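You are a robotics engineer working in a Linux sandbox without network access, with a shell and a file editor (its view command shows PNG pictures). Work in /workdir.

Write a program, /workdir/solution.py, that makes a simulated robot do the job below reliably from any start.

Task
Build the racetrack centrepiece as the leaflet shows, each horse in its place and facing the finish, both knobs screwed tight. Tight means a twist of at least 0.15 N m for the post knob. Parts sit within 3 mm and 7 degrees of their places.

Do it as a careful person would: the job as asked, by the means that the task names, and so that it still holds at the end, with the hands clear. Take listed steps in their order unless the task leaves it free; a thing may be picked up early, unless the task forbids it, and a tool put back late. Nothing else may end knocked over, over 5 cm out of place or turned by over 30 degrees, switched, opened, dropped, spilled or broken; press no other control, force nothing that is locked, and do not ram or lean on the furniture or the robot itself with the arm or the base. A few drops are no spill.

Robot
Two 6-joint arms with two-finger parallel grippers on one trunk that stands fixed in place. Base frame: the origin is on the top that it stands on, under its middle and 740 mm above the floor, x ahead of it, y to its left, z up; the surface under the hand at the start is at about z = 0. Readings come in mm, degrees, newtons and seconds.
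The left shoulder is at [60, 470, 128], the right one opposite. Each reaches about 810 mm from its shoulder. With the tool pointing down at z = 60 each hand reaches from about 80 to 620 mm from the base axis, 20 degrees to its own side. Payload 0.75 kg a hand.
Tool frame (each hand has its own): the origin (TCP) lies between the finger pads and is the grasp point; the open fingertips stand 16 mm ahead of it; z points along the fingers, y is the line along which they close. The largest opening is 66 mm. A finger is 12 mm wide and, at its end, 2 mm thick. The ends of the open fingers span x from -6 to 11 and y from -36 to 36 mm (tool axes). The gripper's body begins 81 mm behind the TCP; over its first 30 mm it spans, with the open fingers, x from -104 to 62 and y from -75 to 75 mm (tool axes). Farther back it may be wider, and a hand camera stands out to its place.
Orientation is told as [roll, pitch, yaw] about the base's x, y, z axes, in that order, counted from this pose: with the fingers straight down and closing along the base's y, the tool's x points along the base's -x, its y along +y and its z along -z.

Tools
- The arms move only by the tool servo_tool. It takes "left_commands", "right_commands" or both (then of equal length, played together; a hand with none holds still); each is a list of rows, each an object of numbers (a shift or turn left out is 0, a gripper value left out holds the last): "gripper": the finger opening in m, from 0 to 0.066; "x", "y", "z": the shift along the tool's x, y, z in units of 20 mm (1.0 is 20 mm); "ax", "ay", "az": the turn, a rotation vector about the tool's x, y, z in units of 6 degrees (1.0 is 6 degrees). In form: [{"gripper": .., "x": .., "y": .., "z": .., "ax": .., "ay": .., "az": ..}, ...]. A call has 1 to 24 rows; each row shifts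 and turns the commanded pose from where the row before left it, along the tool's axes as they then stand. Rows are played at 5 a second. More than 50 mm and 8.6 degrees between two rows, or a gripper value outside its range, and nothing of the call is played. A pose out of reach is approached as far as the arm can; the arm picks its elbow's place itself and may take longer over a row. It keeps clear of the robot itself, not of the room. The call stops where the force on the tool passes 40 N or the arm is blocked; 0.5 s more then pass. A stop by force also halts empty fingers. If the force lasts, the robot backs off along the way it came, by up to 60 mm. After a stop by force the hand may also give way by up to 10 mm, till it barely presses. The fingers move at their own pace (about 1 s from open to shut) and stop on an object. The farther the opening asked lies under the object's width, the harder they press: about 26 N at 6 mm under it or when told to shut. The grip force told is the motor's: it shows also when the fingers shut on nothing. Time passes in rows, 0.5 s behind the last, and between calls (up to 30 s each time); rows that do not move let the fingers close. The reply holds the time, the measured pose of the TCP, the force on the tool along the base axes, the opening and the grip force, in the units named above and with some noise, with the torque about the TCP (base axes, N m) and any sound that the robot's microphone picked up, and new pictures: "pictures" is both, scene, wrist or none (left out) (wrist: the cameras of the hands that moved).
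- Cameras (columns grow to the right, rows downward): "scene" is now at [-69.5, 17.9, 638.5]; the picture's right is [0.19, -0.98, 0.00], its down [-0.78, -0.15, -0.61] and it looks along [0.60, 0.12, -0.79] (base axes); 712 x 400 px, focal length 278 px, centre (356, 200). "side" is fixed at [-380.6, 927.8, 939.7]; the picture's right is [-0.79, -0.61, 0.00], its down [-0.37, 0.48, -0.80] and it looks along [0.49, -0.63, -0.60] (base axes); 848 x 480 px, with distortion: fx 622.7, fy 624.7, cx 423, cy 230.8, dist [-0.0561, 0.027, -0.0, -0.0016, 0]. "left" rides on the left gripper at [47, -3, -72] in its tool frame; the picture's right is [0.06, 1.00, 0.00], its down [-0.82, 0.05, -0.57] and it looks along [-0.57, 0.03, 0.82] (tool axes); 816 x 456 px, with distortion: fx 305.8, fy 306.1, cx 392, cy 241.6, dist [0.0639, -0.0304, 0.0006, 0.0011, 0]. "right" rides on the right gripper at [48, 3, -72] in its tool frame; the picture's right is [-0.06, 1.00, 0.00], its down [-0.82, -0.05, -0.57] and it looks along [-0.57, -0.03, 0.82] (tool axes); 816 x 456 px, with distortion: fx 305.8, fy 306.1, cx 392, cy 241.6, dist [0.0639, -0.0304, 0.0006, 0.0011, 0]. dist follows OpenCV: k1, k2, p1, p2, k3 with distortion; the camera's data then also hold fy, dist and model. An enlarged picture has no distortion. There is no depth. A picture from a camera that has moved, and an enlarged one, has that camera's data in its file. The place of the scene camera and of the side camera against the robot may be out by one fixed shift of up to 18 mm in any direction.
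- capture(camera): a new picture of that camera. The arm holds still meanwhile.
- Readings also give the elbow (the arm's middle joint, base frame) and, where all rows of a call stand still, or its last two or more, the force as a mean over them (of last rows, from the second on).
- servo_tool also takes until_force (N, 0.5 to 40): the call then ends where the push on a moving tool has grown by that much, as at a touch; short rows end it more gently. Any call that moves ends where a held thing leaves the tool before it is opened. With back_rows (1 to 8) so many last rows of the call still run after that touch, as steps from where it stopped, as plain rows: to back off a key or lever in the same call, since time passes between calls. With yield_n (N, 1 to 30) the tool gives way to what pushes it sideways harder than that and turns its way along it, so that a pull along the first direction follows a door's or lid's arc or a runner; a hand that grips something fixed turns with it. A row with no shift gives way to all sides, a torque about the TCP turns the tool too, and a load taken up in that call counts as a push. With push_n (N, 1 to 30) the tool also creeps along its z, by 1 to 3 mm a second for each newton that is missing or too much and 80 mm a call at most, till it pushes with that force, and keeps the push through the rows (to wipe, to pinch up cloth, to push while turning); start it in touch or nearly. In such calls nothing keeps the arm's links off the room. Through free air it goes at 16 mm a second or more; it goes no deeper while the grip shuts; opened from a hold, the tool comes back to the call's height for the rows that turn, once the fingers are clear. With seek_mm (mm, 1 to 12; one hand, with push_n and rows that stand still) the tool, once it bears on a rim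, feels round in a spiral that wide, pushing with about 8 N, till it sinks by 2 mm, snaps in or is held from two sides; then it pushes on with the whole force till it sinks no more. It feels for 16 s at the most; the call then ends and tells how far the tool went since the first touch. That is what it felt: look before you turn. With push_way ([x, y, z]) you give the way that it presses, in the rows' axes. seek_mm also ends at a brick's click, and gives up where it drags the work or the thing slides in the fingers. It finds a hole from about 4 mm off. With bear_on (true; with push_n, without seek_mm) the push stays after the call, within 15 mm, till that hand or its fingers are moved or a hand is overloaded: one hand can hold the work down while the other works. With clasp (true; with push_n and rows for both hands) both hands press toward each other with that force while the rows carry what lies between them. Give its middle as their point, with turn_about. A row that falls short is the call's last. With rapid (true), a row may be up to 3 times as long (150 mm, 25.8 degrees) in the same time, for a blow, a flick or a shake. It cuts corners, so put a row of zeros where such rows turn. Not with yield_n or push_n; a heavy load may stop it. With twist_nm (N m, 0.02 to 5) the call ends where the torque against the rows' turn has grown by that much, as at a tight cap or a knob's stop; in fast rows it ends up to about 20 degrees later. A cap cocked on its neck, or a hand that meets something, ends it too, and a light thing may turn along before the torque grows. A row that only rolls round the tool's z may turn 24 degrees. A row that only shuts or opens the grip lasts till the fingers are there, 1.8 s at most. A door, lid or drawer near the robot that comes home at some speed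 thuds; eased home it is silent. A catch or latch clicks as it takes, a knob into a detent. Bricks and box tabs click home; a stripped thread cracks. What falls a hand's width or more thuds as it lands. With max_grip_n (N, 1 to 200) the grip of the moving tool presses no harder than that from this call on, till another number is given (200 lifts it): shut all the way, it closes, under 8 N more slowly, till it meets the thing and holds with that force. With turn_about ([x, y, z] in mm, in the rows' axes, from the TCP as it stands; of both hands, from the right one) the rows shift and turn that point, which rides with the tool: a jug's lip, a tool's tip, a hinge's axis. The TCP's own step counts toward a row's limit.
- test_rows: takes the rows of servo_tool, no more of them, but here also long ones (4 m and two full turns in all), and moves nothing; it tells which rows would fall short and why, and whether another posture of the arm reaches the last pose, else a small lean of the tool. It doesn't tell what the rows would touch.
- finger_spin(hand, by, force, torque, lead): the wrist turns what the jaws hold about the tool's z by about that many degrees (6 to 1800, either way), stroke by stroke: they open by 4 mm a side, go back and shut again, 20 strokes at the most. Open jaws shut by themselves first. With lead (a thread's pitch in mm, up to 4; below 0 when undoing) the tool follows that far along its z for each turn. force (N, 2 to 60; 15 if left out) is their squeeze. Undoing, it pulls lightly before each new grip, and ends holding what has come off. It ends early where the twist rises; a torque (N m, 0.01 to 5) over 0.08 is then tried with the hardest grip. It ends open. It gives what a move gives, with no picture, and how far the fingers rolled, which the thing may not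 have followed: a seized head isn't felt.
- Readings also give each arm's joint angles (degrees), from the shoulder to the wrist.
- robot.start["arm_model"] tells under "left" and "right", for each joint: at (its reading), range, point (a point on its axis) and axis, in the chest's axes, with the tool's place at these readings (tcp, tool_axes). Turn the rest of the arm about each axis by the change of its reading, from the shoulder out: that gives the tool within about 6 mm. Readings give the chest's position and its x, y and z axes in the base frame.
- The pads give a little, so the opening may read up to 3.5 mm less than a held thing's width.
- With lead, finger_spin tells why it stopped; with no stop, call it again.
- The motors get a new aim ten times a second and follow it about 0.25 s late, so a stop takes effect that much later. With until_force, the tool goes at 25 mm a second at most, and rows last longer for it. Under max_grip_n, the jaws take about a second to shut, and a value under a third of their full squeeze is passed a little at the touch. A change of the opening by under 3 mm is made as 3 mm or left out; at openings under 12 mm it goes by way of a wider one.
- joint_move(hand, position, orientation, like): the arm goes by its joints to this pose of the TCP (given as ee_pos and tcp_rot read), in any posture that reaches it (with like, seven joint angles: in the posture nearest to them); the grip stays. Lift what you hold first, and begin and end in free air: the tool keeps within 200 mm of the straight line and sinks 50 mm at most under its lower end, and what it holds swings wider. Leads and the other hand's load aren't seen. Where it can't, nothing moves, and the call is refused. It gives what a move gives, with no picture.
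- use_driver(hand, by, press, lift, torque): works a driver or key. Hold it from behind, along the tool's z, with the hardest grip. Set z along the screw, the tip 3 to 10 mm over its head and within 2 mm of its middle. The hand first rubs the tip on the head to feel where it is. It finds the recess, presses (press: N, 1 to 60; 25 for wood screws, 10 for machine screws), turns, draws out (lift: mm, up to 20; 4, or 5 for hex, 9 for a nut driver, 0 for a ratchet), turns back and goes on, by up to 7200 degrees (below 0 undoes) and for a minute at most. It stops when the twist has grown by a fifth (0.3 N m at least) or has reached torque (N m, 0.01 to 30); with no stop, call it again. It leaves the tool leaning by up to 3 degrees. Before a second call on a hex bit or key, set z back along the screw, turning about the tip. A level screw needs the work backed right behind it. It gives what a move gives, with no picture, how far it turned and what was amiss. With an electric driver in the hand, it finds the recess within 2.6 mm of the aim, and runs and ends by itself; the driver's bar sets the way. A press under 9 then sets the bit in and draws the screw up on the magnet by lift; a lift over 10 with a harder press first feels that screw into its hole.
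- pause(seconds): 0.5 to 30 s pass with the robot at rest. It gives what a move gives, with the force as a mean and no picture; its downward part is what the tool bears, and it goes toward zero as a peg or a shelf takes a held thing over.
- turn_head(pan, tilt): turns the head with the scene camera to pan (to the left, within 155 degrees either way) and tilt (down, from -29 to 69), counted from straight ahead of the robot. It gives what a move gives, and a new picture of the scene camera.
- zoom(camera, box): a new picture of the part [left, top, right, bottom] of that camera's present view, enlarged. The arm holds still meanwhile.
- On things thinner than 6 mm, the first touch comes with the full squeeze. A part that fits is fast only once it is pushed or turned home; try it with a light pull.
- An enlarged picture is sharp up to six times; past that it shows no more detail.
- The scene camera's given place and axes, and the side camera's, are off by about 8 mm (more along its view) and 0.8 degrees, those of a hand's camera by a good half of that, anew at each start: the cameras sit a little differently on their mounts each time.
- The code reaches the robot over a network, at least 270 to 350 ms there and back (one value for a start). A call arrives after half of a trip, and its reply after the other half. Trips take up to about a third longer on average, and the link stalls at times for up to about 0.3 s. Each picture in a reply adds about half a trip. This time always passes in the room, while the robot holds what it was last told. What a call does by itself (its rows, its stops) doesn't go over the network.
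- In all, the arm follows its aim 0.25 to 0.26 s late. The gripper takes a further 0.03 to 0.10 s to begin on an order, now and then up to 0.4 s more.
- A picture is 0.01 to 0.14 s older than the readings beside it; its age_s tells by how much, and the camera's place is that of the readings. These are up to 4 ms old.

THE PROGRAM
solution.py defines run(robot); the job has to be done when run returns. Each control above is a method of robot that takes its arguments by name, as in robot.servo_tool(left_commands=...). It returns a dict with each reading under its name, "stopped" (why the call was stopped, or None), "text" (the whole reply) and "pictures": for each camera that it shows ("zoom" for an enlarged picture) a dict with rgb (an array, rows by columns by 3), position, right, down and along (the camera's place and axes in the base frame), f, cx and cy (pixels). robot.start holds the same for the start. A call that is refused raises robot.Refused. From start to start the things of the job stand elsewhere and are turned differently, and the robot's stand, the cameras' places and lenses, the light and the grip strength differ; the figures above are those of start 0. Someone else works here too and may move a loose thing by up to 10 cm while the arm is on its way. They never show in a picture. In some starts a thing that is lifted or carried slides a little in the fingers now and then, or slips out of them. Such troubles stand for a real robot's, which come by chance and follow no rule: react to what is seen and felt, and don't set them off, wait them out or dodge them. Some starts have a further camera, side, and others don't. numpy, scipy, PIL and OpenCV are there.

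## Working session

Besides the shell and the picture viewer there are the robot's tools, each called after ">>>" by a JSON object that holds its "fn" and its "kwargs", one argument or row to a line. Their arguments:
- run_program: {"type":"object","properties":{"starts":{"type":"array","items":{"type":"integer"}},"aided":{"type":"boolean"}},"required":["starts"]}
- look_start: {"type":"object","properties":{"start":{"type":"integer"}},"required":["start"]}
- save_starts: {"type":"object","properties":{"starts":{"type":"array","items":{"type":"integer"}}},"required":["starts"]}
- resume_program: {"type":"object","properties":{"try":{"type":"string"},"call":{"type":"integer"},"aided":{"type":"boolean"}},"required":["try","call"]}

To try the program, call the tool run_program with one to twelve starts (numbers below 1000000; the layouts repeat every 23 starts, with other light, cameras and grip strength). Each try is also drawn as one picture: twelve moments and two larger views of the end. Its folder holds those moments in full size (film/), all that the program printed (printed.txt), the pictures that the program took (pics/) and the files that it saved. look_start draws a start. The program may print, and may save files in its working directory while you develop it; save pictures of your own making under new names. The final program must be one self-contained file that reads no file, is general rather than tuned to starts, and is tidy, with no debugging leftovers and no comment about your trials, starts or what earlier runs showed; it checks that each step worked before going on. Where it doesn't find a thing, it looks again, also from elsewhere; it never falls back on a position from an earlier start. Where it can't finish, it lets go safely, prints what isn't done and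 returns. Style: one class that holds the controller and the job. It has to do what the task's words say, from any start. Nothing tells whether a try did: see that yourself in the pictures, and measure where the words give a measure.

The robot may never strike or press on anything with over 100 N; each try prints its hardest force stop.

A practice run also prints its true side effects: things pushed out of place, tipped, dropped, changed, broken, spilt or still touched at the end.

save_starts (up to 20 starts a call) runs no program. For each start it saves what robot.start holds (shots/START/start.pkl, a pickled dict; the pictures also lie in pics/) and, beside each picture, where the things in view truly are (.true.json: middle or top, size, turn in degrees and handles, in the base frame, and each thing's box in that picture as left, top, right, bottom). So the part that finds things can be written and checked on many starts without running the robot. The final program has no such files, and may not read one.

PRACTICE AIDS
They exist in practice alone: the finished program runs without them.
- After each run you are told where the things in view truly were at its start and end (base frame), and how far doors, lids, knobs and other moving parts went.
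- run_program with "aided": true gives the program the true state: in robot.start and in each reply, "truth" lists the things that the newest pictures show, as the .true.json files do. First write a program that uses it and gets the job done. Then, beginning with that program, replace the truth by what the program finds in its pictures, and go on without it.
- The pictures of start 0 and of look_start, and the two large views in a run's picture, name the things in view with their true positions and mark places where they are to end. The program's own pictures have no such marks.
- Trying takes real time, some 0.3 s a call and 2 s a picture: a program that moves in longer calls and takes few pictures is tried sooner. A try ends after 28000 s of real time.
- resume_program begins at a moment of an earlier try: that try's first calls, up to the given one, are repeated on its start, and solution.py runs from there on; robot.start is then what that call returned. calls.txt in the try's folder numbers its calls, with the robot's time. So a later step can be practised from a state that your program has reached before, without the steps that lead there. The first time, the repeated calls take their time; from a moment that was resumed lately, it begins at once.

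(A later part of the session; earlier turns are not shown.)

View /workdir/runs/036_start1047/film.png

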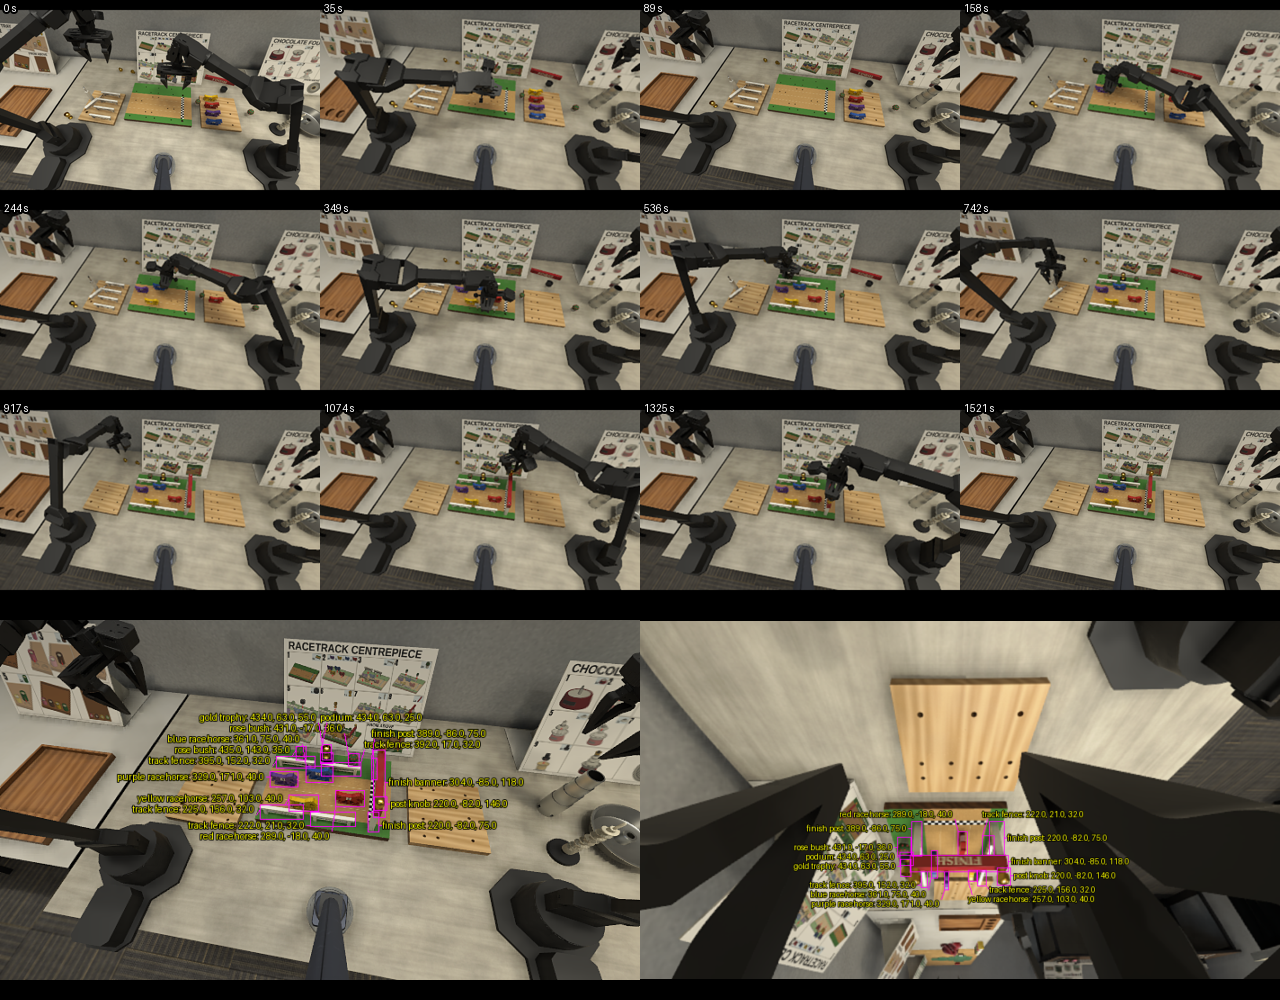

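```bash
cd /workdir && awk '/^\[3[0-9][0-9]\]|^\[4[0-9][0-9]\]|^\[5[0-4][0-9]\]/{p=1} /^\[55[0-9]\]|^\[5[6-9][0-9]\]/{p=0} p' runs/036_start1017/log.txt | cut -c1-170 | grep -E "^\[|OFF|push|press" | head -90
```

```text
[303] PICK bush right slant 8 width 29 skew 0 cost 0.5 at [ 404.97 -522.17   11.99] t 491.4
[312] MOVE right cost 0.6 goal t 510.7
  [318] OFF miss 0.99 height 21.74 [ 1.29 -0.33 21.73  1.23  1.45  0.21]
  [323] OFF miss 0.85 height 6.02 [-0.36  0.61  6.02  0.33  0.79  0.05]
  press 11 20 [ 0.37 -0.17 -6.17] [-4.4, -6.1, 12.6]
  [328] OFF miss 0.40 height 0.35 [-0.2  -0.07  0.35  0.04  1.05  0.68]
[333] PICK podium right slant 30 width 38 skew 0 cost 5.8 at [ 361.   -407.44   16.04] t 540.6
[340] MOVE right cost 7.1 goal t 555.4
  [347] OFF miss 5.43 height 19.87 [-2.38 -0.77 19.48 -4.12 14.82  0.39]
[348] TROUBLE the right arm does not reach
[354] MOVE right cost 11.4 [  0. -85.   0.] t 577.4
  [361] OFF miss 7.15 height 21.60 [  4.4    0.4   21.22   5.19 -13.96  -0.33]
  [367] OFF miss 1.86 height 5.10 [ 1.48 -0.43  5.09  0.01 -1.7   0.49]
  press 11 20 [-1.74 -0.24 -4.41] [4.2, 5.0, 5.7]
  [372] OFF miss 3.53 height 0.88 [ 2.77 -1.9   0.88 -0.14 -0.97  1.17]
[377] PICK podium right slant 30 width 38 skew 0 cost 4.8 at [ 272.08 -139.82   19.73] t 613.5
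[384] MOVE right cost 6.5 goal t 627.2
  [391] OFF miss 5.51 height 22.05 [ -2.37  -1.76  21.72 -12.18   6.99  -0.04]
[392] TROUBLE the right arm does not reach
[398] MOVE right cost 10.6 [  0. -85.   0.] t 651.0
  [404] OFF miss 6.96 height 22.74 [ 2.93  3.34 22.48 11.29 -6.56 -0.26]
  [410] OFF miss 0.70 height 5.71 [-0.63 -0.03  5.71 -0.9   0.21 -0.01]
  press 11 8 [-1.49 -1.35 -4.91] [-2.1, -5.1, 11.7]
  [415] OFF miss 2.46 height 1.16 [-2.49  0.1   1.16 -1.76 -0.24  0.4 ]
[420] PICK podium right slant 30 width 38 skew 0 cost 4.8 at [ 272.25 -140.21   19.73] t 680.8
[427] MOVE right cost 4.8 goal t 697.0
  [434] OFF miss 3.19 height 23.74 [-0.51  0.44 23.41 14.2   0.04  0.19]
[435] TROUBLE the right arm does not reach
[441] MOVE right cost 10.5 [ 0. 85.  0.] t 720.3
  [447] OFF miss 6.55 height 21.84 [ -0.27  -4.38  21.61 -11.5    0.78   0.05]
  [454] OFF miss 0.87 height 4.10 [-0.69 -0.25  4.09 -1.94 -0.46  0.1 ]
  press 11 13 [-0.65 -1.66 -5.51] [-6.6, -5.4, 13.0]
  [459] OFF miss 2.45 height -0.13 [-2.46 -0.32 -0.13  0.36 -0.11 -0.15]
[464] PICK podium right slant 30 width 38 skew 0 cost 4.7 at [ 442.02 -129.74   19.73] t 753.6
[471] MOVE right cost 12.8 [ 0. 85.  0.] t 766.7
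  [477] OFF miss 1.28 height 21.36 [-1.36  0.32 21.36 -0.19 -0.44 -0.09]
  [483] OFF miss 0.83 height 4.40 [-0.5   0.41  4.4   0.79  0.65  0.68]
  press 11 17 [-1.5   0.46 -5.19] [5.5, 5.5, 6.8]
  [488] OFF miss 2.66 height 0.21 [-1.45  1.99  0.21  0.63  0.9   1.28]
[493] PICK podium right slant 30 width 38 skew 0 cost 4.7 at [ 441.99 -129.84   19.73] t 792.7
[500] MOVE right cost 8.2 goal t 804.1
  [507] OFF miss 3.04 height 24.05 [-0.55  1.3  23.89  8.99 -4.07  0.3 ]
[508] TROUBLE the right arm does not reach
[514] MOVE right cost 9.4 goal t 827.7
  [520] OFF miss 4.03 height 21.93 [-0.25 -2.58 21.83 -6.93  3.86 -0.14]
  [525] OFF miss 0.03 height 7.04 [ 0.08  0.28  7.03 -1.49  0.64  0.15]
  press 11 6 [ 0.08  0.09 -1.13] [2.8, 3.7, 17.6]
  [530] OFF miss 0.26 height 6.08 [ 0.42  0.45  6.07 -1.56  1.12 -0.65]
  press 15 6 [ 0.09  0.06 -1.37] [-0.9, -2.5, 19.7]
  [535] OFF miss 0.38 height 4.70 [ 0.61  0.28  4.7  -0.72  1.34 -2.22]
  press 19 6 [ 0.19  0.08 -1.54] [3.2, 2.3, 25.9]
  [540] OFF miss 0.27 height 3.31 [ 0.51  0.43  3.29 -0.89  2.78 -3.4 ]
  press 23 6 [ 0.21 -0.05 -1.47] [5.5, 5.6, 32.3]
  [545] OFF miss 0.29 height 1.74 [ 0.49  0.18  1.72 -0.23  3.79 -5.63]
```

```bash
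cd /workdir && grep -n "does not reach" -B22 -A8 src/10_core.py | cut -c1-190
```

```text
173-        return -load, np.array([0.17, 0.33 + 0.6 * abs(load[1]), 0.41, 0.22, 0.21, 0.22])
174-
175-    def with_lag(self, hand, path):
176-        """Motor aims that make the links follow a path in spite of friction; the first only takes up the slack."""
177-        path = np.asarray(path, float)
178-        wanted = path - self.joint_error(hand, path - self.arm[hand].offsets)
179-        stands = self.read_joints(hand)
180-        weight, drag = self.friction(hand, stands)
181-        way = np.zeros(6)
182-        aims = [stands + weight + 0.8 * drag * np.clip((wanted[0] - stands) / 0.1, -1, 1)]
183-        for angles in wanted:
184-            moves = np.abs(angles - stands) > 0.06
185-            way = np.where(moves, np.sign(angles - stands), way)
186-            stands = np.where(moves | (way * (angles - stands) > 0), angles, stands)
187-            weight, drag = self.friction(hand, stands)
188-            aims.append(stands + weight + way * drag)
189-        return np.array(aims)
190-
191-    def follow(self, hand, path, grip=None, rest=0, picture=False):
192-        """Plays a path of true joint angles, one a row."""
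193-        arm = self.arm[hand]
194-        if np.isnan(path).any():
195:            raise Trouble(f"the {hand} arm does not reach")
196-        rows = self.rows_to(hand, self.with_lag(hand, path), grip) + [{}] * rest
197-        while rows:
198-            batch, rows = rows[:24], rows[24:]
199-            extra = {"pictures": "wrist"} if picture and not rows else {}
200-            reply = self.call("servo_tool", **{hand + "_commands": batch}, **extra)
201-            short = "out of reach" in reply["text"]
202-            if short:
203-                self.failed.append((hand, arm.command))
204-            if short or reply["stopped"]:
205-                self.restart_command(hand, self.joints(hand))
206-                break
207-        self.check_hold(hand)
208-        if short or reply["stopped"]:
209-            raise Trouble(f"the {hand} arm was stopped on its way")
210-        return reply
211-
212-    def check_hold(self, hand):
213-        arm = self.arm[hand]
214-        if arm.held and self.opening(hand) < 0.3 * arm.held.width:
215-            part, arm.held = arm.held.part, None
216-            raise Trouble(f"the {part.name} slipped out", lost=part)
217-
218-    def pace(self, hand, waypoints, speed=40.0, spin=8.0):
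219-        """Cuts a path of joint angles into rows of at most speed mm and spin degrees, easing in and out."""
220-        waypoints = np.asarray(waypoints, float)
221-        if np.isnan(waypoints).any():
222:            raise Trouble(f"the {hand} arm does not reach")
223-        fine = np.concatenate([np.linspace(a, b, 12, endpoint=False) for a, b in zip(waypoints, waypoints[1:])]
224-                              + [waypoints[-1:]])
225-        poses = self.forward(hand, fine)
226-        steps = amount(inv(poses[:-1]) @ poses[1:])
227-        cost = np.max([norm(steps[:, :3], axis=1) / speed, norm(steps[:, 3:], axis=1) / spin,
228-                       np.abs(np.diff(fine, axis=0)).max(1) / (1.8 * spin)], 0)
229-        done = np.r_[0, np.cumsum(cost + 1e-9)]
230-        if done[-1] > 2:
```

```bash
cd /workdir && cat tmp/t15.py && sed -n 175,306p src/60_move.py
```

```text
import sys,glob; sys.path.insert(0,'tmp')
from ov import *
ims=[]
for a in sys.argv[1:]:
    run,n=a.split(':'); f=glob.glob(f'runs/{run}/v/{int(n):04d}_*.pkl')[0]
    b,v=loadv(f); H,W=v.rgb.shape[:2]
    it=[(MOUTHS,b.board)]+[(a.held.part.kind.shape,b.tool(h)@a.held.in_hand,(0,255,255),1) for h,a in b.arm.items() if a.held]
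    it+=[(p.kind.shape,p.pose,(255,0,255),1) for p in b.parts if p.pose is not None and not any(a.held and a.held.part is p for a in b.arm.values()) and carry(inv(v.pose),p.pose[:3,3])[2]>30]
    ims.append(draw(v,it,b.screens(v),box=np.array([0,0,W,H]),size=(660,370),count=200))
mont(ims,'tmp/a.png',min(3,len(ims)))
        views = [self.wrist_view(hand)]
        if not place.plugged:
            return views, np.eye(4)
        far = [self.zoom(camera, points) for camera in ("scene", OTHER[hand])]
        own, *fits = [self.view_error(view, place, view is not views[0]) for view in views + far]
        if max(fit.score for fit in (own, *fits)) < 0.38:
            raise Trouble("the board is not where it was")
        error = own.move if own.score > 0.3 else np.eye(4)
        for view, fit in zip(far, fits):
            if fit.score > 0.3:
                view.pose = error @ inv(fit.move) @ view.pose
                views.append(view)
        return views, error

    def fit_held(self, hand, views):
        """Measures how the part sits in the fingers, between which it may have slid or swung."""
        held, tool = self.arm[hand].held, self.tool(hand)
        looks = [(view, self.screens(view, [held.part])) for view in views]
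        shape, pivot = held.part.kind.shape, tool @ shift(z=10)

        def best_fit(starts, handicaps=0.0):
            fits = [fit_shape(shape, pose, looks, (3, 1, 3, 2, 4, 1), pivot, passes=4) for pose in starts]
            return fits[np.argmax(np.array([fit.score for fit in fits]) - handicaps)]

        best = Record(pose=tool @ held.in_hand, score=-1.0)
        for _ in range(3):
            fit = best_fit(pivot @ motion(SLIPS) @ inv(pivot) @ best.pose, np.abs(SLIPS) @ (0.0015, 0, 0.0015, 0, 0.003, 0))
            slip = amount(inv(pivot) @ fit.pose @ inv(best.pose) @ pivot)
            print("  held %.2f" % fit.score, fit.scores, slip)  #D
            if fit.score > best.score + 0.08:
                best = fit
            if best is not fit or norm(slip) < 9:
                break
        if best.score < 0.62 and not held.part.kind.round:
            size = np.ptp(shape.corners, axis=0)
            slides = np.outer(np.arange(-0.5, 0.51, 8 / size.max()), size * (size == size.max()))
            fit = best_fit(best.pose @ frame(origin=slides))
            print("  slide %.2f" % fit.score, fit.scores, amount(inv(best.pose) @ fit.pose))  #D
            if fit.score > best.score + 0.2:
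                best = fit
        pose = right_way_up(held.part.name, best.pose, looks)
        held.in_hand = inv(tool) @ pose
        if pose is not best.pose:
            raise Trouble(f"the {held.part.name} is upside down")

    def sight(self, hand, place, twist):
        """Measures the held part afresh; gives the pose that it has to reach, as this hand finds it."""
        held = self.arm[hand].held
        part = held.part
        part.pose = self.tool(hand) @ held.in_hand
        points = np.concatenate([carry(pose, part.kind.shape.corners) for pose in (part.pose, self.pose_of(place))])
        try:
            views, error = self.views_round(hand, points, place)
        finally:
            part.pose = None
        self.check_hold(hand)
        self.fit_held(hand, views)
        seat = error @ self.pose_of(place)
        if place.screwed:
            screen = [(part.kind.shape, self.tool(hand) @ held.in_hand, 1.0)]
            looks = [(view, self.screens(view, self.parts) + screen) for view in views]
            stud = fit_shape(STUD, seat, looks, (0.7, 0.7, 0, 0, 0, 0), count=60)
            print("  stud %.2f" % stud.score, stud.scores, (stud.pose - seat)[:3, 3])  #D
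            seat = stud.pose
        return seat @ twist

    def feet_off(self, hand, target):
        """How far the held part's feet are from a pose: the worst miss sideways, the least and the greatest height."""
        held = self.arm[hand].held
        gap = carry(self.tool(hand) @ held.in_hand, held.part.kind.feet) - carry(target, held.part.kind.feet)
        return norm(gap[:, :2], axis=1).max(), gap[:, 2].min(), gap[:, 2].max()

    def dip(self, hand, target, ledge, attempt):
        """Lines the held part up just over a height where it may catch and lowers it past; later attempts aim round about."""
        held = self.arm[hand].held
        aside = turn(2, 137.5 * attempt) @ (0.3 * np.sqrt(max(attempt - 1, 0)), 0, 0)
        above = shift(*aside[:2], ledge + 2.5) @ target @ inv(held.in_hand)
        if norm(amount(inv(self.tool(hand)) @ above)) > 16:
            self.glide(hand, shift(z=5) @ above, speed=8)
        self.nudge(hand, above)
        tolerance = {"post": 0.5, "knob": 0.5, "banner": 0.7}.get(held.part.name, 0.9)
        self.settle_on(hand, above, carry(held.in_hand, held.part.kind.feet), tolerance, 3)
        self.glide(hand, shift(z=-7) @ above, speed=3.5, rest=1)
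        print("  dip", (self.tool(hand) @ held.in_hand - target)[:3, 3], self.reading[hand + "_force"])  #D

    def bear_down(self, hand, tools, force):
        """Presses straight down while the tool goes through these frames, and eases off again."""
        path = self.inverse(hand, shift(z=-1) @ tools)
        levers = np.degrees(self.forward(hand, path[:, None] + np.eye(6)) - self.forward(hand, path)[:, None])[..., 2, 3] / 1000
        self.follow(hand, path - force * np.minimum(np.arange(1, len(path) + 1) / 3, 1)[:, None] * levers / STIFFNESS)
        print("  press", force, len(tools), (self.tool(hand) - tools[0])[:3, 3], self.reading[hand + "_force"])  #D
        self.nudge(hand, self.tool(hand))

    def press(self, hand, force, depth):
        """Presses the held part so much deeper, a round one with a turn to and fro where there is ample room."""
        held, tool = self.arm[hand].held, self.tool(hand)
        axis = shift(*(tool @ held.in_hand)[:3, 3])
        angles = 20 * np.r_[0, 0, 0, np.sin(np.linspace(0, 2 * np.pi, 17))] if held.part.kind.round else np.zeros(5)
        tools = round_about(axis, inv(axis) @ tool, angles)
        free = self.has_room(hand, held.part, shift(z=-depth) @ tools, held.width, AMPLE_ROOM)
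        self.bear_down(hand, tools[free | (np.abs(angles) < 1)], force)

    def tamp(self, part):
        """Presses on the middle of a part's top with shut fingers."""
        top = part.pose @ shift(z=part.kind.shape.corners[:, 2].max())
        attitudes = turn(2, np.arange(0, 360, 90))[:, None] @ turn(1, (0, -12, 12)) @ TOOL_DOWN
        tools = top @ frame(attitudes.reshape(-1, 3, 3)) @ shift(z=-FINGERTIPS)
        costs = np.array([self.hold_costs(hand, self.world(hand, [part], other_parked=True), tools, np.zeros(len(tools)), 0)
                          for hand in HANDS])
        if np.isinf(costs.min()):
            raise Trouble(f"no hand can press on the {part.name}")
        side, choice = np.unravel_index(costs.argmin(), costs.shape)
        hand, tool = HANDS[side], tools[choice]
        self.park(OTHER[hand])
        self.travel(hand, self.inverse(hand, tool @ shift(z=-APPROACH)), 0)
        self.glide(hand, shift(z=4) @ tool)
        self.settle_on(hand, shift(z=4) @ tool, [(0, 0, FINGERTIPS)], 1.5, 2)
        self.glide(hand, shift(z=-1) @ tool, speed=4, rest=1)
        self.bear_down(hand, np.array([tool] * 5), 8)
        self.back_off(hand, rest=1)

    def draw_out(self, hand, height):
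        """Raises the held part from its seat; one that sticks is left in it, so that the board is not carried off."""
        held, start = self.arm[hand].held, self.tool(hand)
        self.glide(hand, shift(z=max(height, 0)) @ start, speed=6)
        print("  draw %.1f %.1f" % (height, (self.tool(hand) - start)[2, 3]))  #D
        if held and held.part.kind.snug and (self.tool(hand) - start)[2, 3] < height - 7:
            self.glide(hand, start, speed=6, rest=1)
            held.part.last = start @ held.in_hand
            self.release(hand, held.width + 12)
            raise Trouble(f"the {held.part.name} sticks", lost=held.part)
```

```bash
cd /workdir && awk '/^\[333\]/{p=1} /^\[377\]/{p=0} p' runs/036_start1017/log.txt | cut -c1-200; ls runs/036_start1017/v | grep -E "^03[3-6]" | tr '\n' ' '
```

```text
[333] PICK podium right slant 30 width 38 skew 0 cost 5.8 at [ 361.   -407.44   16.04] t 540.6
  look podium 0.87 1.00 [-1.58  0.79  1.    0.    0.    0.  ]
  search 0.88 [-1.  1.  1.  0.  0.  0.] []
  settle [-0.3  -0.42 -1.8 ] 0.52
  grip 36.2 of 38
  held 0.93 [(119, 0.93)] [-0.07  0.09 -0.36  0.14 -0.21 -0.  ]
[340] MOVE right cost 7.1 goal t 555.4
  board 0.75 [ 0.02 -0.07  0.    0.    0.   -0.01]
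  error 0.49 [(76, 0.9), (51, 0.24), (74, 0.45), (20, 0.13), (20, 0.13)] [ 0.97 -0.63  3.06  0.03  0.03  0.12]
  error 0.67 [(83, 0.73), (47, 0.8), (176, 0.56), (34, 0.8), (47, 0.69)] [-0.48 -0.01  0.72  0.16  0.08 -0.16]
  error 0.68 [(75, 0.61), (20, 0.98), (120, 0.63), (145, 0.74), (58, 0.43), (139, 0.75)] [ 0.31  0.63  0.43 -0.07  0.33  0.04]
  held 0.70 [(121, 0.88), (67, 0.4)] [ 2.18  0.04 -0.82  0.52 15.47  0.01]
  held 0.72 [(122, 0.89), (65, 0.39)] [ 0.11 -0.06  0.03  0.49  0.8  -0.  ]
  [347] OFF miss 5.43 height 19.87 [-2.38 -0.77 19.48 -4.12 14.82  0.39]
  draw 2.6 5.9
[348] TROUBLE the right arm does not reach
  board 0.75 [-0. -0.  0.  0.  0. -0.]
  stands purple horse 0.81/0.91 0.81/0.98 0.64/0.94
  stands yellow horse 0.76/0.77 0.54/0.97 0.65/0.96
  stands blue horse 0.83/0.92 0.69/0.98 0.54/0.94
  stands red horse 0.80/0.93 0.75/0.95 0.62/0.95
  stands fence 0.71/0.81 0.77/0.87 0.61/0.71
  stands fence 0.69/0.85 0.61/0.85 0.71/0.69
  stands fence 0.70/0.92 0.61/0.73 0.68/0.89
  stands fence 0.72/0.77 0.81/0.75 0.64/0.82
  stands bush 0.77/0.76 0.70/0.90 0.73/0.88
  stands bush 0.73/0.77 0.72/0.88 0.75/0.89
[354] MOVE right cost 11.4 [  0. -85.   0.] t 577.4
  board 0.75 [-0.  0.  0.  0.  0.  0.]
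  error 0.67 [(44, 0.48), (38, 0.88), (16, 0.58)] [ 0.15 -0.15 -0.46 -0.09  0.    0.09]
  error 0.69 [(59, 0.66), (112, 0.8), (159, 0.57)] [ 0.16  0.06  2.12  0.1   0.17 -0.11]
  error 0.68 [(79, 0.58), (20, 0.86), (138, 0.73), (157, 0.64)] [-0.15  0.69  0.88 -0.14  0.12  0.22]
  held 0.83 [(119, 0.88), (55, 0.72), (83, 0.84)] [ -2.38   0.27   0.26  -1.6  -14.94  -0.18]
  held 0.85 [(118, 0.88), (55, 0.74), (84, 0.89)] [-0.21  0.04  0.07 -0.92 -1.56 -0.09]
  [361] OFF miss 7.15 height 21.60 [  4.4    0.4   21.22   5.19 -13.96  -0.33]
  settle [-0.21 -0.48 -0.26] 0.53
  dip [-0.29 -0.28  5.86] [1.1, 1.3, 3.3]
  error 0.69 [(56, 0.64), (38, 0.87), (21, 0.39)] [ 0.29  0.52 -0.1  -0.04 -0.05  0.29]
  error 0.68 [(61, 0.64), (102, 0.8), (161, 0.57)] [ 0.16  0.01  2.06  0.11  0.17 -0.14]
  error 0.66 [(78, 0.6), (137, 0.74), (164, 0.62)] [-0.04  0.26  0.57 -0.02  0.16  0.23]
  held 0.85 [(118, 0.89), (65, 0.74), (74, 0.88)] [-0.33 -0.24  0.28  0.48 -1.44 -0.01]
  [367] OFF miss 1.86 height 5.10 [ 1.48 -0.43  5.09  0.01 -1.7   0.49]
  press 11 20 [-1.74 -0.24 -4.41] [4.2, 5.0, 5.7]
  error 0.69 [(55, 0.64), (34, 0.83), (16, 0.42)] [ 0.12  0.61 -0.14 -0.02 -0.07  0.28]
  error 0.68 [(50, 0.6), (102, 0.83), (161, 0.58)] [ 0.1   0.24  1.96  0.18  0.17 -0.  ]
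  error 0.66 [(75, 0.61), (138, 0.73), (164, 0.62)] [-0.07  0.24  0.47 -0.04  0.14  0.24]
  held 0.84 [(120, 0.86), (65, 0.8), (75, 0.84)] [ 0.03  0.05 -0.18 -0.19  0.98 -0.18]
  [372] OFF miss 3.53 height 0.88 [ 2.77 -1.9   0.88 -0.14 -0.97  1.17]
  error 0.63 [(84, 0.48), (28, 0.94), (39, 0.85), (14, 0.25)] [ 0.22  0.55 -0.    0.02 -0.12  0.16]
  error 0.70 [(75, 0.71), (105, 0.81), (165, 0.57)] [ 0.22  0.06  2.    0.1   0.19 -0.12]
  error 0.66 [(77, 0.59), (137, 0.75), (165, 0.63)] [-0.05  0.24  0.54 -0.03  0.15  0.24]
  put 0.79 [(158, 0.82), (165, 0.86), (130, 0.65)] [ 2.69 -1.77  0.42  0.14 -0.4   0.62]
0331_right.pkl 0332_zscene.pkl 0333_zleft.pkl 0336_right.pkl 0340_right.pkl 0341_zscene.pkl 0345_right.pkl 0346_zscene.pkl 0347_zleft.pkl 0351_zscene.pkl 0352_zscene.pkl 0353_zleft.pkl 0354_zright.pkl 0355_zscene.pkl 0359_right.pkl 0360_zscene.pkl 0361_zleft.pkl 0365_right.pkl 0366_zscene.pkl 0367_zleft.pkl 
```

```bash
cd /workdir && rm -f tmp/a.png && python3 tmp/t15.py 036_start1017:340 036_start1017:345 036_start1017:346 036_start1017:347 036_start1017:359 036_start1017:360 036_start1017:389 036_start1017:390 036_start1017:391; cat tmp/ov.py | head -60; grep -n "def fit_shape" -A60 src/03_vision.py
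```

```text
import sys; sys.path.insert(0,'tmp'); sys.path.insert(0,'.')
from sv import *
def draw(view,items,screens=(),box=None,scale=1,gain=1,pad=14,count=320,size=None):
    """items: (shape,pose[,colour]); crop round the first item unless box given"""
    if box is None:
        px=project(view,carry(items[0][1],items[0][0].corners)); lo=px.min(0)-pad; hi=px.max(0)+pad
        H,W=view.rgb.shape[:2]; box=np.r_[np.clip(lo,0,(W-8,H-8)),np.clip(hi,8,(W,H))].astype(int)
    if size: scale=min(size[0]/(box[2]-box[0]),size[1]/(box[3]-box[1]))
    im=view.rgb[box[1]:box[3],box[0]:box[2],::-1]
    if gain!=1: im=(255*np.clip(im/255*gain,0,1)**0.8).astype(np.uint8)
    im=cv2.resize(im,None,fx=scale,fy=scale,interpolation=cv2.INTER_CUBIC)
    for it in items:
        o=outline(it[0],it[1],view,screens if len(it)<4 else (),count)
        for p in (project(view,o.points)-box[:2]+.5)*scale-.5: cv2.circle(im,(int(round(p[0])),int(round(p[1]))),0 if scale<2.5 else 1,it[2] if len(it)>2 else (255,255,0),-1)
    return im
NAMES={'track fence':'fence','finish post':'post','finish banner':'banner','rose bush':'bush','podium':'podium','gold trophy':'trophy','post knob':'knob'}
def kname(t): return NAMES.get(t['name'],t['name'].replace('race',''))
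def tpose(t):
    k=KINDS[kname(t)]
    return frame(turn(2,t['yaw'])@turn(1,t['tilt']),t['centre'])@shift(*-k.shape.middle)
class FakeRobot:
    def __init__(s,n): s.start=pickle.load(open(f'shots/{n}/start.pkl','rb'))
def offline(s):
    b=Builder(FakeRobot(s%23)); st=pickle.load(open(f'runs/007_start{s}/state_cal.pkl','rb')); b.__dict__.update(st)
    log=pickle.load(open(f'runs/007_start{s}/log.pkl','rb'))
    for c,kw,r in log: b.reading.update(r)
    b.parts=Builder(FakeRobot(0)).parts; b.trays=[]; b.bench=b.board.copy(); b.leaflet=b.board@shift(-160,175,-18)
    d=pickle.load(open(f'runs/007_start{s}/v_survey.pkl','rb')); over=d['view']
    H,W=over.rgb.shape[:2]; xs=np.round(np.linspace(0,W,4)).astype(int); ys=np.round(np.linspace(0,H,4)).astype(int)
    for k,t in enumerate(d['tiles']):
        j,i=divmod(k,3); g=over.rgb[ys[j]:ys[j+1],xs[i]:xs[i+1]].mean((0,1))/t.rgb.mean((0,1)); t.rgb=(t.rgb*g).clip(0,255).astype(np.uint8)
    v=stitch(over,d['tiles']); v.mask=1.0
    return b,v
def loadv(f,s=0):
    v,st=pickle.load(open(f,'rb')); v.rgb=np.ascontiguousarray(cv2.imdecode(v.rgb,1)[:,:,::-1])
    v.mask=1.0; b=Builder(FakeRobot(0)); b.__dict__.update(st)
    for p in b.parts: p.kind=KINDS[p.name]
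    for a in b.arm.values():
        if a.held: a.held.part=b.parts[a.held.part]
    return b,v
def moves(run):
    """(call no, hand, control, kw, aim, motors, reading) for each move"""
    b=Builder(FakeRobot(0)); out=[]
    for n,(c,kw,r) in enumerate(pickle.load(open(f'{run}/log.pkl','rb')),1):
        b.reading.update(r)
        for h in HANDS:
            if c in('servo_tool','joint_move') and (h+'_commands' in kw or kw.get('hand')==h): out.append((n,h,c,kw,r['aim'][h],b.read_joints(h),r))
    return out
169:def fit_shape(shape, pose, looks, doubt, pivot=None, **options):
170-    pivot = shift(*carry(pose, shape.middle)) if pivot is None else pivot
171-    found = fit_together([(shape, pose)], looks, doubt, pivot, **options)
172-    found.pose = found.move @ pose
173-    return found
174-
175-
176-def stamp(image, view, corners, value):
177-    """Paints a convex solid's place in a view."""
178-    if carry(inv(view.pose), corners)[:, 2].min() > 5:
179-        cv2.fillConvexPoly(image, cv2.convexHull(project(view, corners).clip(-9999, 9999).astype(np.int32)), value)
180-
181-
182-def paint_map(view, paint, known, grounds=None):
183-    """Where a view shows a paint outside the known (shape, pose) pairs and, given grounds, unlike what lies round it."""
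184-    rgb = cv2.GaussianBlur(view.rgb, (0, 0), 0.8)
185-    free, labels = np.ones(rgb.shape[:2], np.float32), np.zeros(rgb.shape[:2], np.uint8)
186-    for shape, pose in known:
187-        for solid in shape.solids:
188-            stamp(free, view, carry(pose, solid), 0)
189-    found = paint_match(rgb, paint) * view.mask * cv2.erode(free, np.ones((3, 3)))
190-    if grounds is not None:
191-        for label, corners in enumerate(grounds, 1):
192-            stamp(labels, view, corners, label)
193-        shrink = min(view.pose[2, 3] / view.focal[0] / 5, 1)
194-        small, bare = (cv2.resize(image, None, fx=shrink, fy=shrink, interpolation=cv2.INTER_AREA)
195-                       for image in (rgb, np.dstack([free * (labels == 0)] * 3)))
196-        around = cv2.blur(small * bare, (41, 41)) / (cv2.blur(bare, (41, 41)) + 1e-4)
197-        ground = cv2.medianBlur(np.where(bare > 0.5, small, around).clip(0, 255).astype(np.uint8), 21)
198-        ground = cv2.resize(ground, rgb.shape[1::-1]).astype(np.float32)
199-        for label in np.unique(labels[labels > 0]):
200-            ground[labels == label] = np.median(rgb[labels == label], 0)
201-        unlike = norm(rgb - ground, axis=2) / (ground.mean(2) + 30)
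202-        if paint == "white":
203-            tints = [np.ptp(colours, axis=2) / (colours.max(2) + 1.0) + 0.01 for colours in (rgb, ground)]
204-            unlike = np.maximum(unlike, (0.8 - tints[0] / tints[1]) * (labels > 0))
205-        found *= np.clip(unlike / np.where(labels > 0, 0.3, 0.12) - 0.7, 0, 1)
206-    return found
207-
208-
209-def coverage(kind, pose, view, found):
210-    """How much of a part a paint map shows; the shaded sides of an upright white one are taken on trust."""
211-    return sample(found, project(view, carry(pose, kind.core))).mean() + 0.3 * (kind.paint == "white" and pose[2, 2] > 0.99)
212-
213-
214-def changed_since(view, earlier):
215-    """The view, masked to where it differs from an earlier one of the same camera."""
216-    new, old = (cv2.GaussianBlur(rgb.astype(np.float32), (0, 0), 1.5) + 1 for rgb in (view.rgb, earlier.rgb))
217-    old *= np.median((new / old)[::8, ::8], (0, 1))
218-    return Record(**{**vars(view), "mask": np.clip(norm(new - old, axis=2) / (old.mean(2) + 30) / 0.12 - 1, 0, 1)})
219-
220-
221-def lettering_vote(pose, view, screens):
222-    """Above 0 if a view shows the banner's lettering the way up that a pose has it, below 0 if the other way."""
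223-    x = np.arange(-46, 46.1, 0.5)
224-    letters = np.stack(np.broadcast_arrays(x, -9, np.arange(7, 20, 2)[:, None]), -1)
225-    vote = 0.0
226-    for face in pose @ KINDS["banner"].symmetry:
227-        points = carry(face, letters)
228-        seen = in_picture(view, project(view, points[3])) & in_sight(view.pose[:3, 3], points[3], screens)
229-        if unit(face[:3, 3] - view.pose[:3, 3]) @ face[:3, 1] > 0.2 and seen.mean() > 0.5:
```

View /workdir/tmp/a.png

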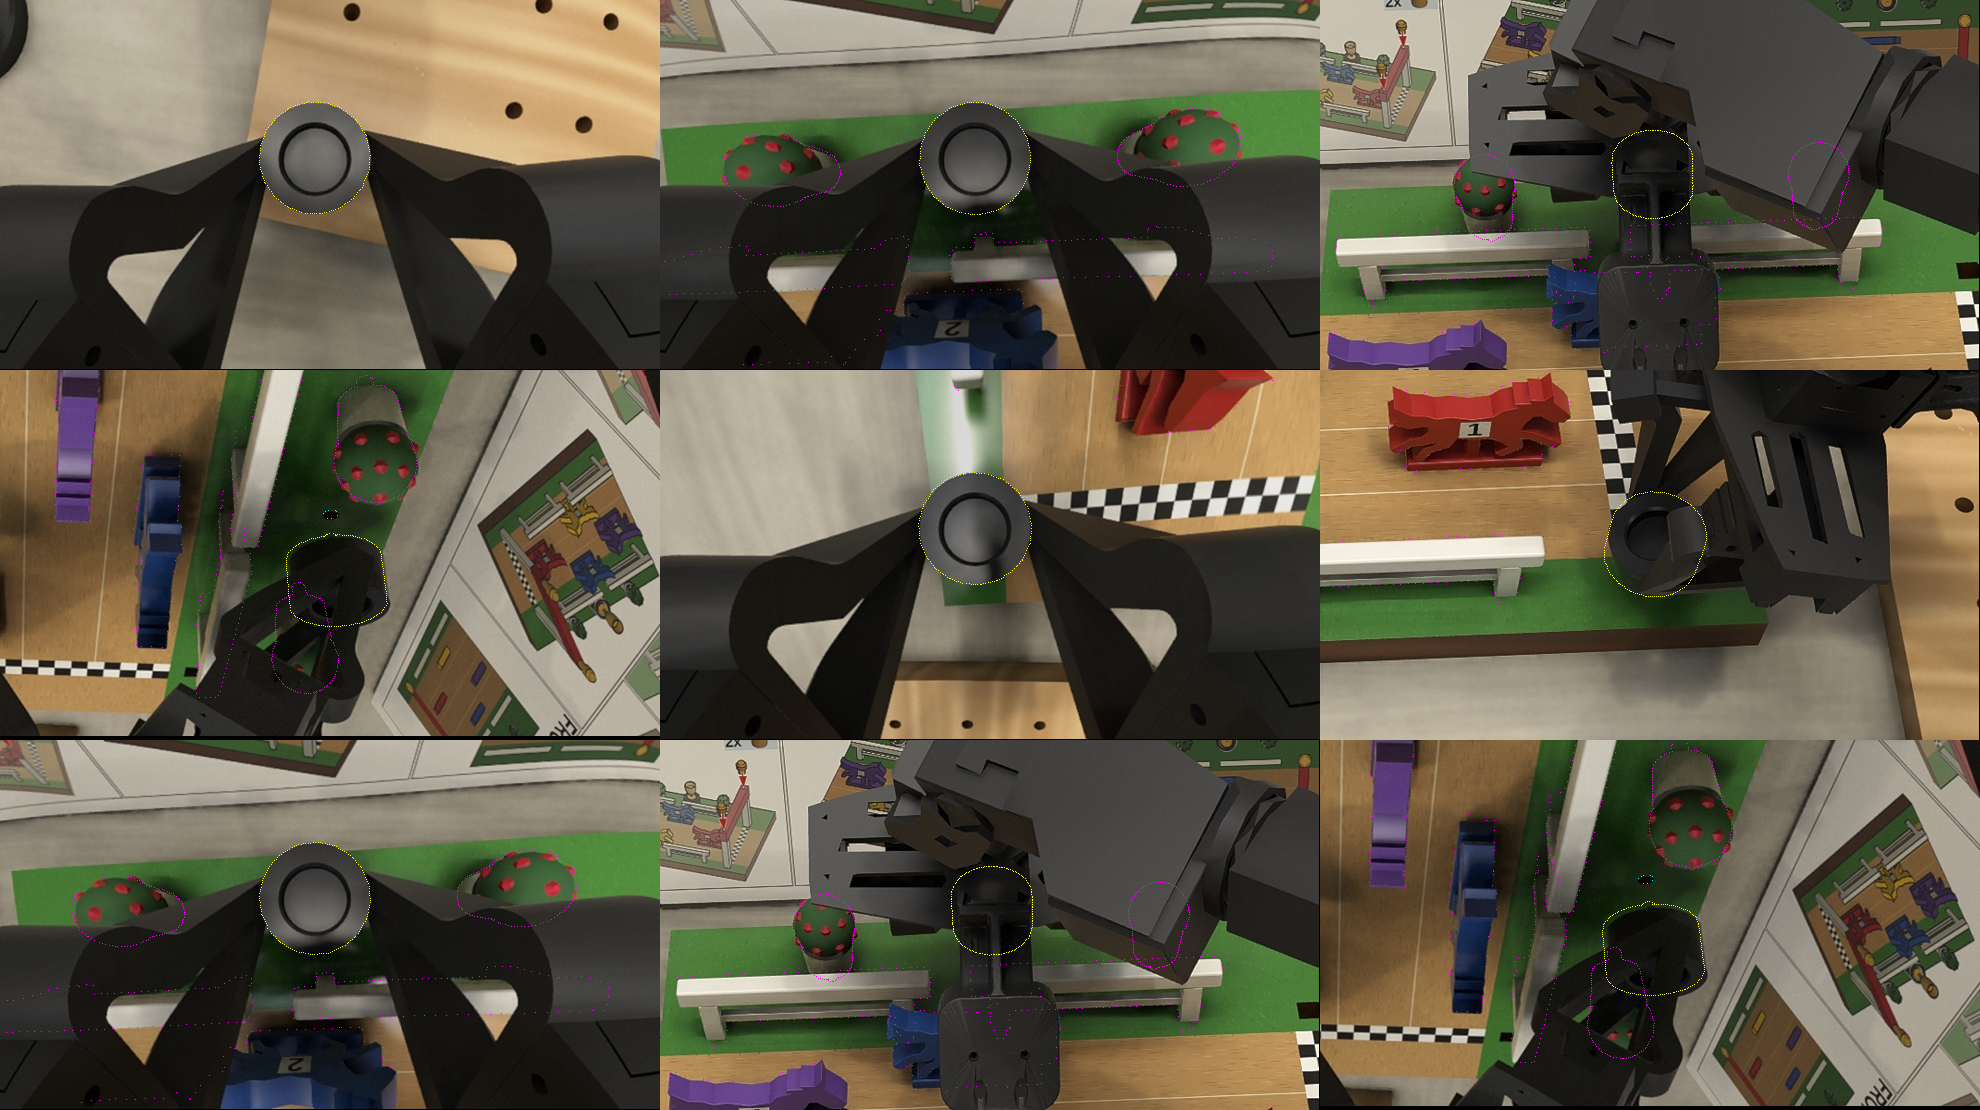

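```bash
cd /workdir && sed -n 150,176p src/60_move.py && grep -n "def fit_together" -A42 src/03_vision.py && cat dev.py && nproc
```

```text
        print("  board %.2f" % fit.score, amount(inv(self.board) @ fit.pose))  #D
        if fit.score < 0.5 and (guess := self.rough_board(self.scene_view(self.call("capture", camera="scene"), "scene"))) is not None:
            self.move_board(shift(z=before[2, 3] - guess[2, 3]) @ guess)
            again = best_fit([(x, y, 0, 0, 0, yaw) for x, y, yaw in product((-15, 0, 15), (-15, 0, 15), (-4, 0, 4))])
            fit = max(fit, again, key=lambda fit: fit.score)
        self.move_board(fit.pose if fit.score > 0.4 else before)

    def view_error(self, view, place, far):
        """A fit of the things round a place, with the motion that takes the place to where a view finds it."""
        near = self.pose_of(place)[:3, 3]
        built = [part for part in self.parts if part.plugged and norm((part.pose[:3, 3] - near)[:2]) < 110]
        if place.screwed:
            marks, sway = [(part.kind.shape, part.pose) for part in built if part.name == "banner"], (2.5, 2.5, 1, 0.7, 0.7, 0.8)
        else:
            marks, sway = [(GRASS, self.board), (MOUTHS, self.board)], (1.5, 1.5, 1, 0.2, 0.2, 0.3)
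            marks += [(part.kind.shape, part.pose) for part in built if part.name != "banner"]
        pivot = frame(view.pose[:3, :3] if far else np.eye(3), near)
        looks = [(view, self.screens(view))]
        fits = [fit_together(marks, looks, np.r_[(slack, slack, 1), sway[3:]] if far else sway, pivot, 4, 500)
                for slack in ((1.5, 4) if far else (0,))]
        fit = max(fits, key=lambda fit: fit.score); print("  error %.2f" % fit.score, fit.scores, amount(inv(pivot) @ fit.move @ pivot))  #D
        return max(fits, key=lambda fit: fit.score)

    def views_round(self, hand, points, place):
        """Views of some points from this hand, the head and the other hand, all tied to where this hand finds a place."""
        views = [self.wrist_view(hand)]
        if not place.plugged:
141:def fit_together(members, looks, doubt, pivot, passes=3, count=260, least_grain=0.4):
142-    """The motion that brings (shape, pose) members onto their outlines in (view, screens) looks.
143-
144-    doubt holds six spreads, in mm and degrees, along and about the axes of the pivot frame."""
145-    doubt = np.asarray(doubt, float)
146-    free = doubt > 0
147-    radius = max(shape.radius for shape, _ in members)
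148-    reach = 2.5 * np.hypot(doubt[:3].max(), np.radians(doubt[3:].max()) * radius * 0.8)
149-    total, found = np.zeros(6), Record(move=np.eye(4))
150-    for _ in range(passes):
151-        rims = [edge_lines(view, shape, found.move @ pose, [screen for screen in screens if screen[1] is not pose],
152-                           reach, count, least_grain) for view, screens in looks for shape, pose in members]
153-        seen = [rim for rim in rims if rim is not None]
154-        if not seen:
155-            return Record(move=np.eye(4), score=0.0, share=0.0, scores=[])  #D
156-            return Record(move=np.eye(4), score=0.0, share=0.0)
157-        points, outward, place, weight, grain = (np.concatenate([getattr(rim, name) for rim in seen])
158-                                                 for name in ("points", "outward", "place", "weight", "grain"))
159-        points, outward = carry(inv(pivot), points) - total[:3], outward @ pivot[:3, :3]
160-        slopes = (np.c_[outward, np.radians(np.cross(points, outward))] * doubt)[:, free]
161-        step, support, voice = settle(slopes, place, weight, grain, total[free] / doubt[free], reach)
162-        total[free] += step * doubt[free]
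163-        found = Record(move=pivot @ motion(total) @ inv(pivot), score=support @ voice, share=max(rim.share for rim in seen))
164-        found.scores = [(len(part), round(float(part.mean()), 2)) for part in np.split(support, np.cumsum([len(rim.points) for rim in seen])[:-1])]  #D
165-        reach = max(reach / 2.5, 1.5)
166-    return found
167-
168-
169-def fit_shape(shape, pose, looks, doubt, pivot=None, **options):
170-    pivot = shift(*carry(pose, shape.middle)) if pivot is None else pivot
171-    found = fit_together([(shape, pose)], looks, doubt, pivot, **options)
172-    found.pose = found.move @ pose
173-    return found
174-
175-
176-def stamp(image, view, corners, value):
177-    """Paints a convex solid's place in a view."""
178-    if carry(inv(view.pose), corners)[:, 2].min() > 5:
179-        cv2.fillConvexPoly(image, cv2.convexHull(project(view, corners).clip(-9999, 9999).astype(np.int32)), value)
180-
181-
182-def paint_map(view, paint, known, grounds=None):
183-    """Where a view shows a paint outside the known (shape, pose) pairs and, given grounds, unlike what lies round it."""

import pickle, time, os, sys, traceback
np.set_printoptions(precision=2, suppress=True, linewidth=200)
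class Dev(Builder):
    def __init__(self, robot):
        self.log = []; self.t0 = time.time(); self.ncall = 0
        super().__init__(robot)
    def call(self, control, **kw):
        t = time.time()
        self.ncall += 1
        r = super().call(control, **kw)
        d = {k: v for k, v in r.items() if k != 'pictures'}
        d['pictures'] = {k: {a: b for a, b in v.items() if a != 'rgb'} for k, v in r.get('pictures', {}).items()}
        d['real'] = time.time() - t
        self.log.append((control, kw, d))
        for l in r['text'].split('\n'):
            if 'out of reach' in l or 'leant' in l or 'sound' in l.lower(): print('NOTE', self.ncall, l[:200])
        if r.get('stopped'): print('STOP', self.ncall, control, r['stopped'])
        return r
    def wrist_view(self, hand, reply=None):
        v = super().wrist_view(hand, reply); self.keep(hand, v); return v
    def zoom(self, cam, *a, **k):
        v = super().zoom(cam, *a, **k); self.keep('z' + cam, v); return v
    def keep(self, name, v):
        if self.bench is None and name != 'pano': return
        os.makedirs('v', exist_ok=True)
        st = {k: x for k, x in self.state().items() if k not in ('overview', 'sightings', 'first_view')}
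        st['reading'] = {k: x for k, x in self.reading.items() if k != 'pictures'}
        st['parts'] = [Record(**{**vars(p), 'kind': None}) for p in self.parts]
        st['arm'] = {h: Record(**{**vars(a), 'picture': None, 'held': a.held and Record(**{**vars(a.held), 'part': [p is a.held.part for p in self.parts].index(True)})}) for h, a in self.arm.items()}
        pickle.dump((Record(**{**vars(v), 'rgb': cv2.imencode('.jpg', v.rgb[:, :, ::-1], [1, 97])[1]}), st), open(f'v/{self.ncall:04d}_{name}.pkl', 'wb'))
    def put(self, hand, place, twist):
        part = self.arm[hand].held.part
        try: return super().put(hand, place, twist)
        finally:
            T = [t for t in self.reading.get('truth') or [] if kname(t) == part.name]
            if T:
                t = min(T, key=lambda t: norm(np.array(t['centre']) - self.pose_of(place)[:3, 3]))
                print('  truth', t['centre'], t['yaw'], t['tilt'], 'want', carry(self.pose_of(place), part.kind.shape.middle).round(1))
    def panorama(self):
        v = super().panorama(); self.keep('pano', v); return v
    def progress(self):
        n = len(STEPS) - len(self.unfinished())
        if n > getattr(self, 'done', 0) and not self.holder(): self.done = n; self.checkpoint(f's{n}')
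    def state(self):
        return {k: v for k, v in self.__dict__.items() if k not in ('robot', 'log', 'reading', 't0')}
    def checkpoint(self, name):
        pickle.dump({**self.state(), 'reading': {k: x for k, x in self.reading.items() if k != 'pictures'}}, open(f'state_{name}.pkl', 'wb')); print('CHECKPOINT', name, 'call', self.ncall, 't', self.reading['t'])
    def restore(self, path):
        self.__dict__.update(pickle.load(open(path, 'rb')))
        for p in self.parts: p.kind = KINDS[p.name]
    def save(self):
        pickle.dump(self.log, open('log.pkl', 'wb')); print('real %.0f' % (time.time() - self.t0), 'cpu %.0f' % time.process_time())
def run(robot):
    global OUT
    OUT = sys.stdout; sys.stdout = open('log.txt', 'w', buffering=1)
    if 'RESUME' in globals():
        b = Dev.__new__(Dev); b.robot = robot; b.log = []; b.t0 = time.time(); b.restore(RESUME); b.reading.update(robot.start)
    else: b = Dev(robot)
    try: main(b)
    except Exception: traceback.print_exc(file=sys.stdout); print('CRASH', traceback.format_exc()[-300:], file=OUT)
    b.save(); sys.stdout = OUT
2
```

```bash
cd /workdir && cat tmp/t112.py; python3 tmp/t112.py banner runs/036* | cut -c1-400; python3 tmp/t112.py post runs/036* | cut -c1-300
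```

```text
import glob,re,sys,numpy as np
# banner insertion sequences
name0=sys.argv[1]
for f in sorted(sum([glob.glob(f'runs/{g}*/log.txt') for g in sys.argv[2:]],[])):
    name=None; seq=[]
    for l in open(f):
        m=re.search(r'PICK (.*) (left|right) slant (\d+)',l)
        if m: name=m[1]
        if name!=name0: continue
        if 'MOVE' in l: seq.append(l.split()[2][0].upper()+('h' if 'handover' in l else ''))
        m=re.search(r'OFF miss ([\d.]+) height ([-\d.]+) \[(.*)\]',l)
        if m and float(m[2])<44: v=np.array(m[3].split(),float); seq.append('h%.0f(%.1f,%.1f)'%(float(m[2]),v[0],v[1]) if float(m[2])>3 else 'h%.0f'%float(m[2]))
        m=re.search(r'push \[([^]]*)\]',l)
        if m: v=np.array(m[1].split(),float); seq.append('P(%.0f,%.0f)'%tuple(v[:2]))
        if l.startswith('  press'): seq.append('p')
        if 'TROUBLE' in l: seq.append('!')
        if l.startswith('  put'): name=None
    if seq: print(f[6:-8].replace('start',''),' '.join(seq)[:170])
```

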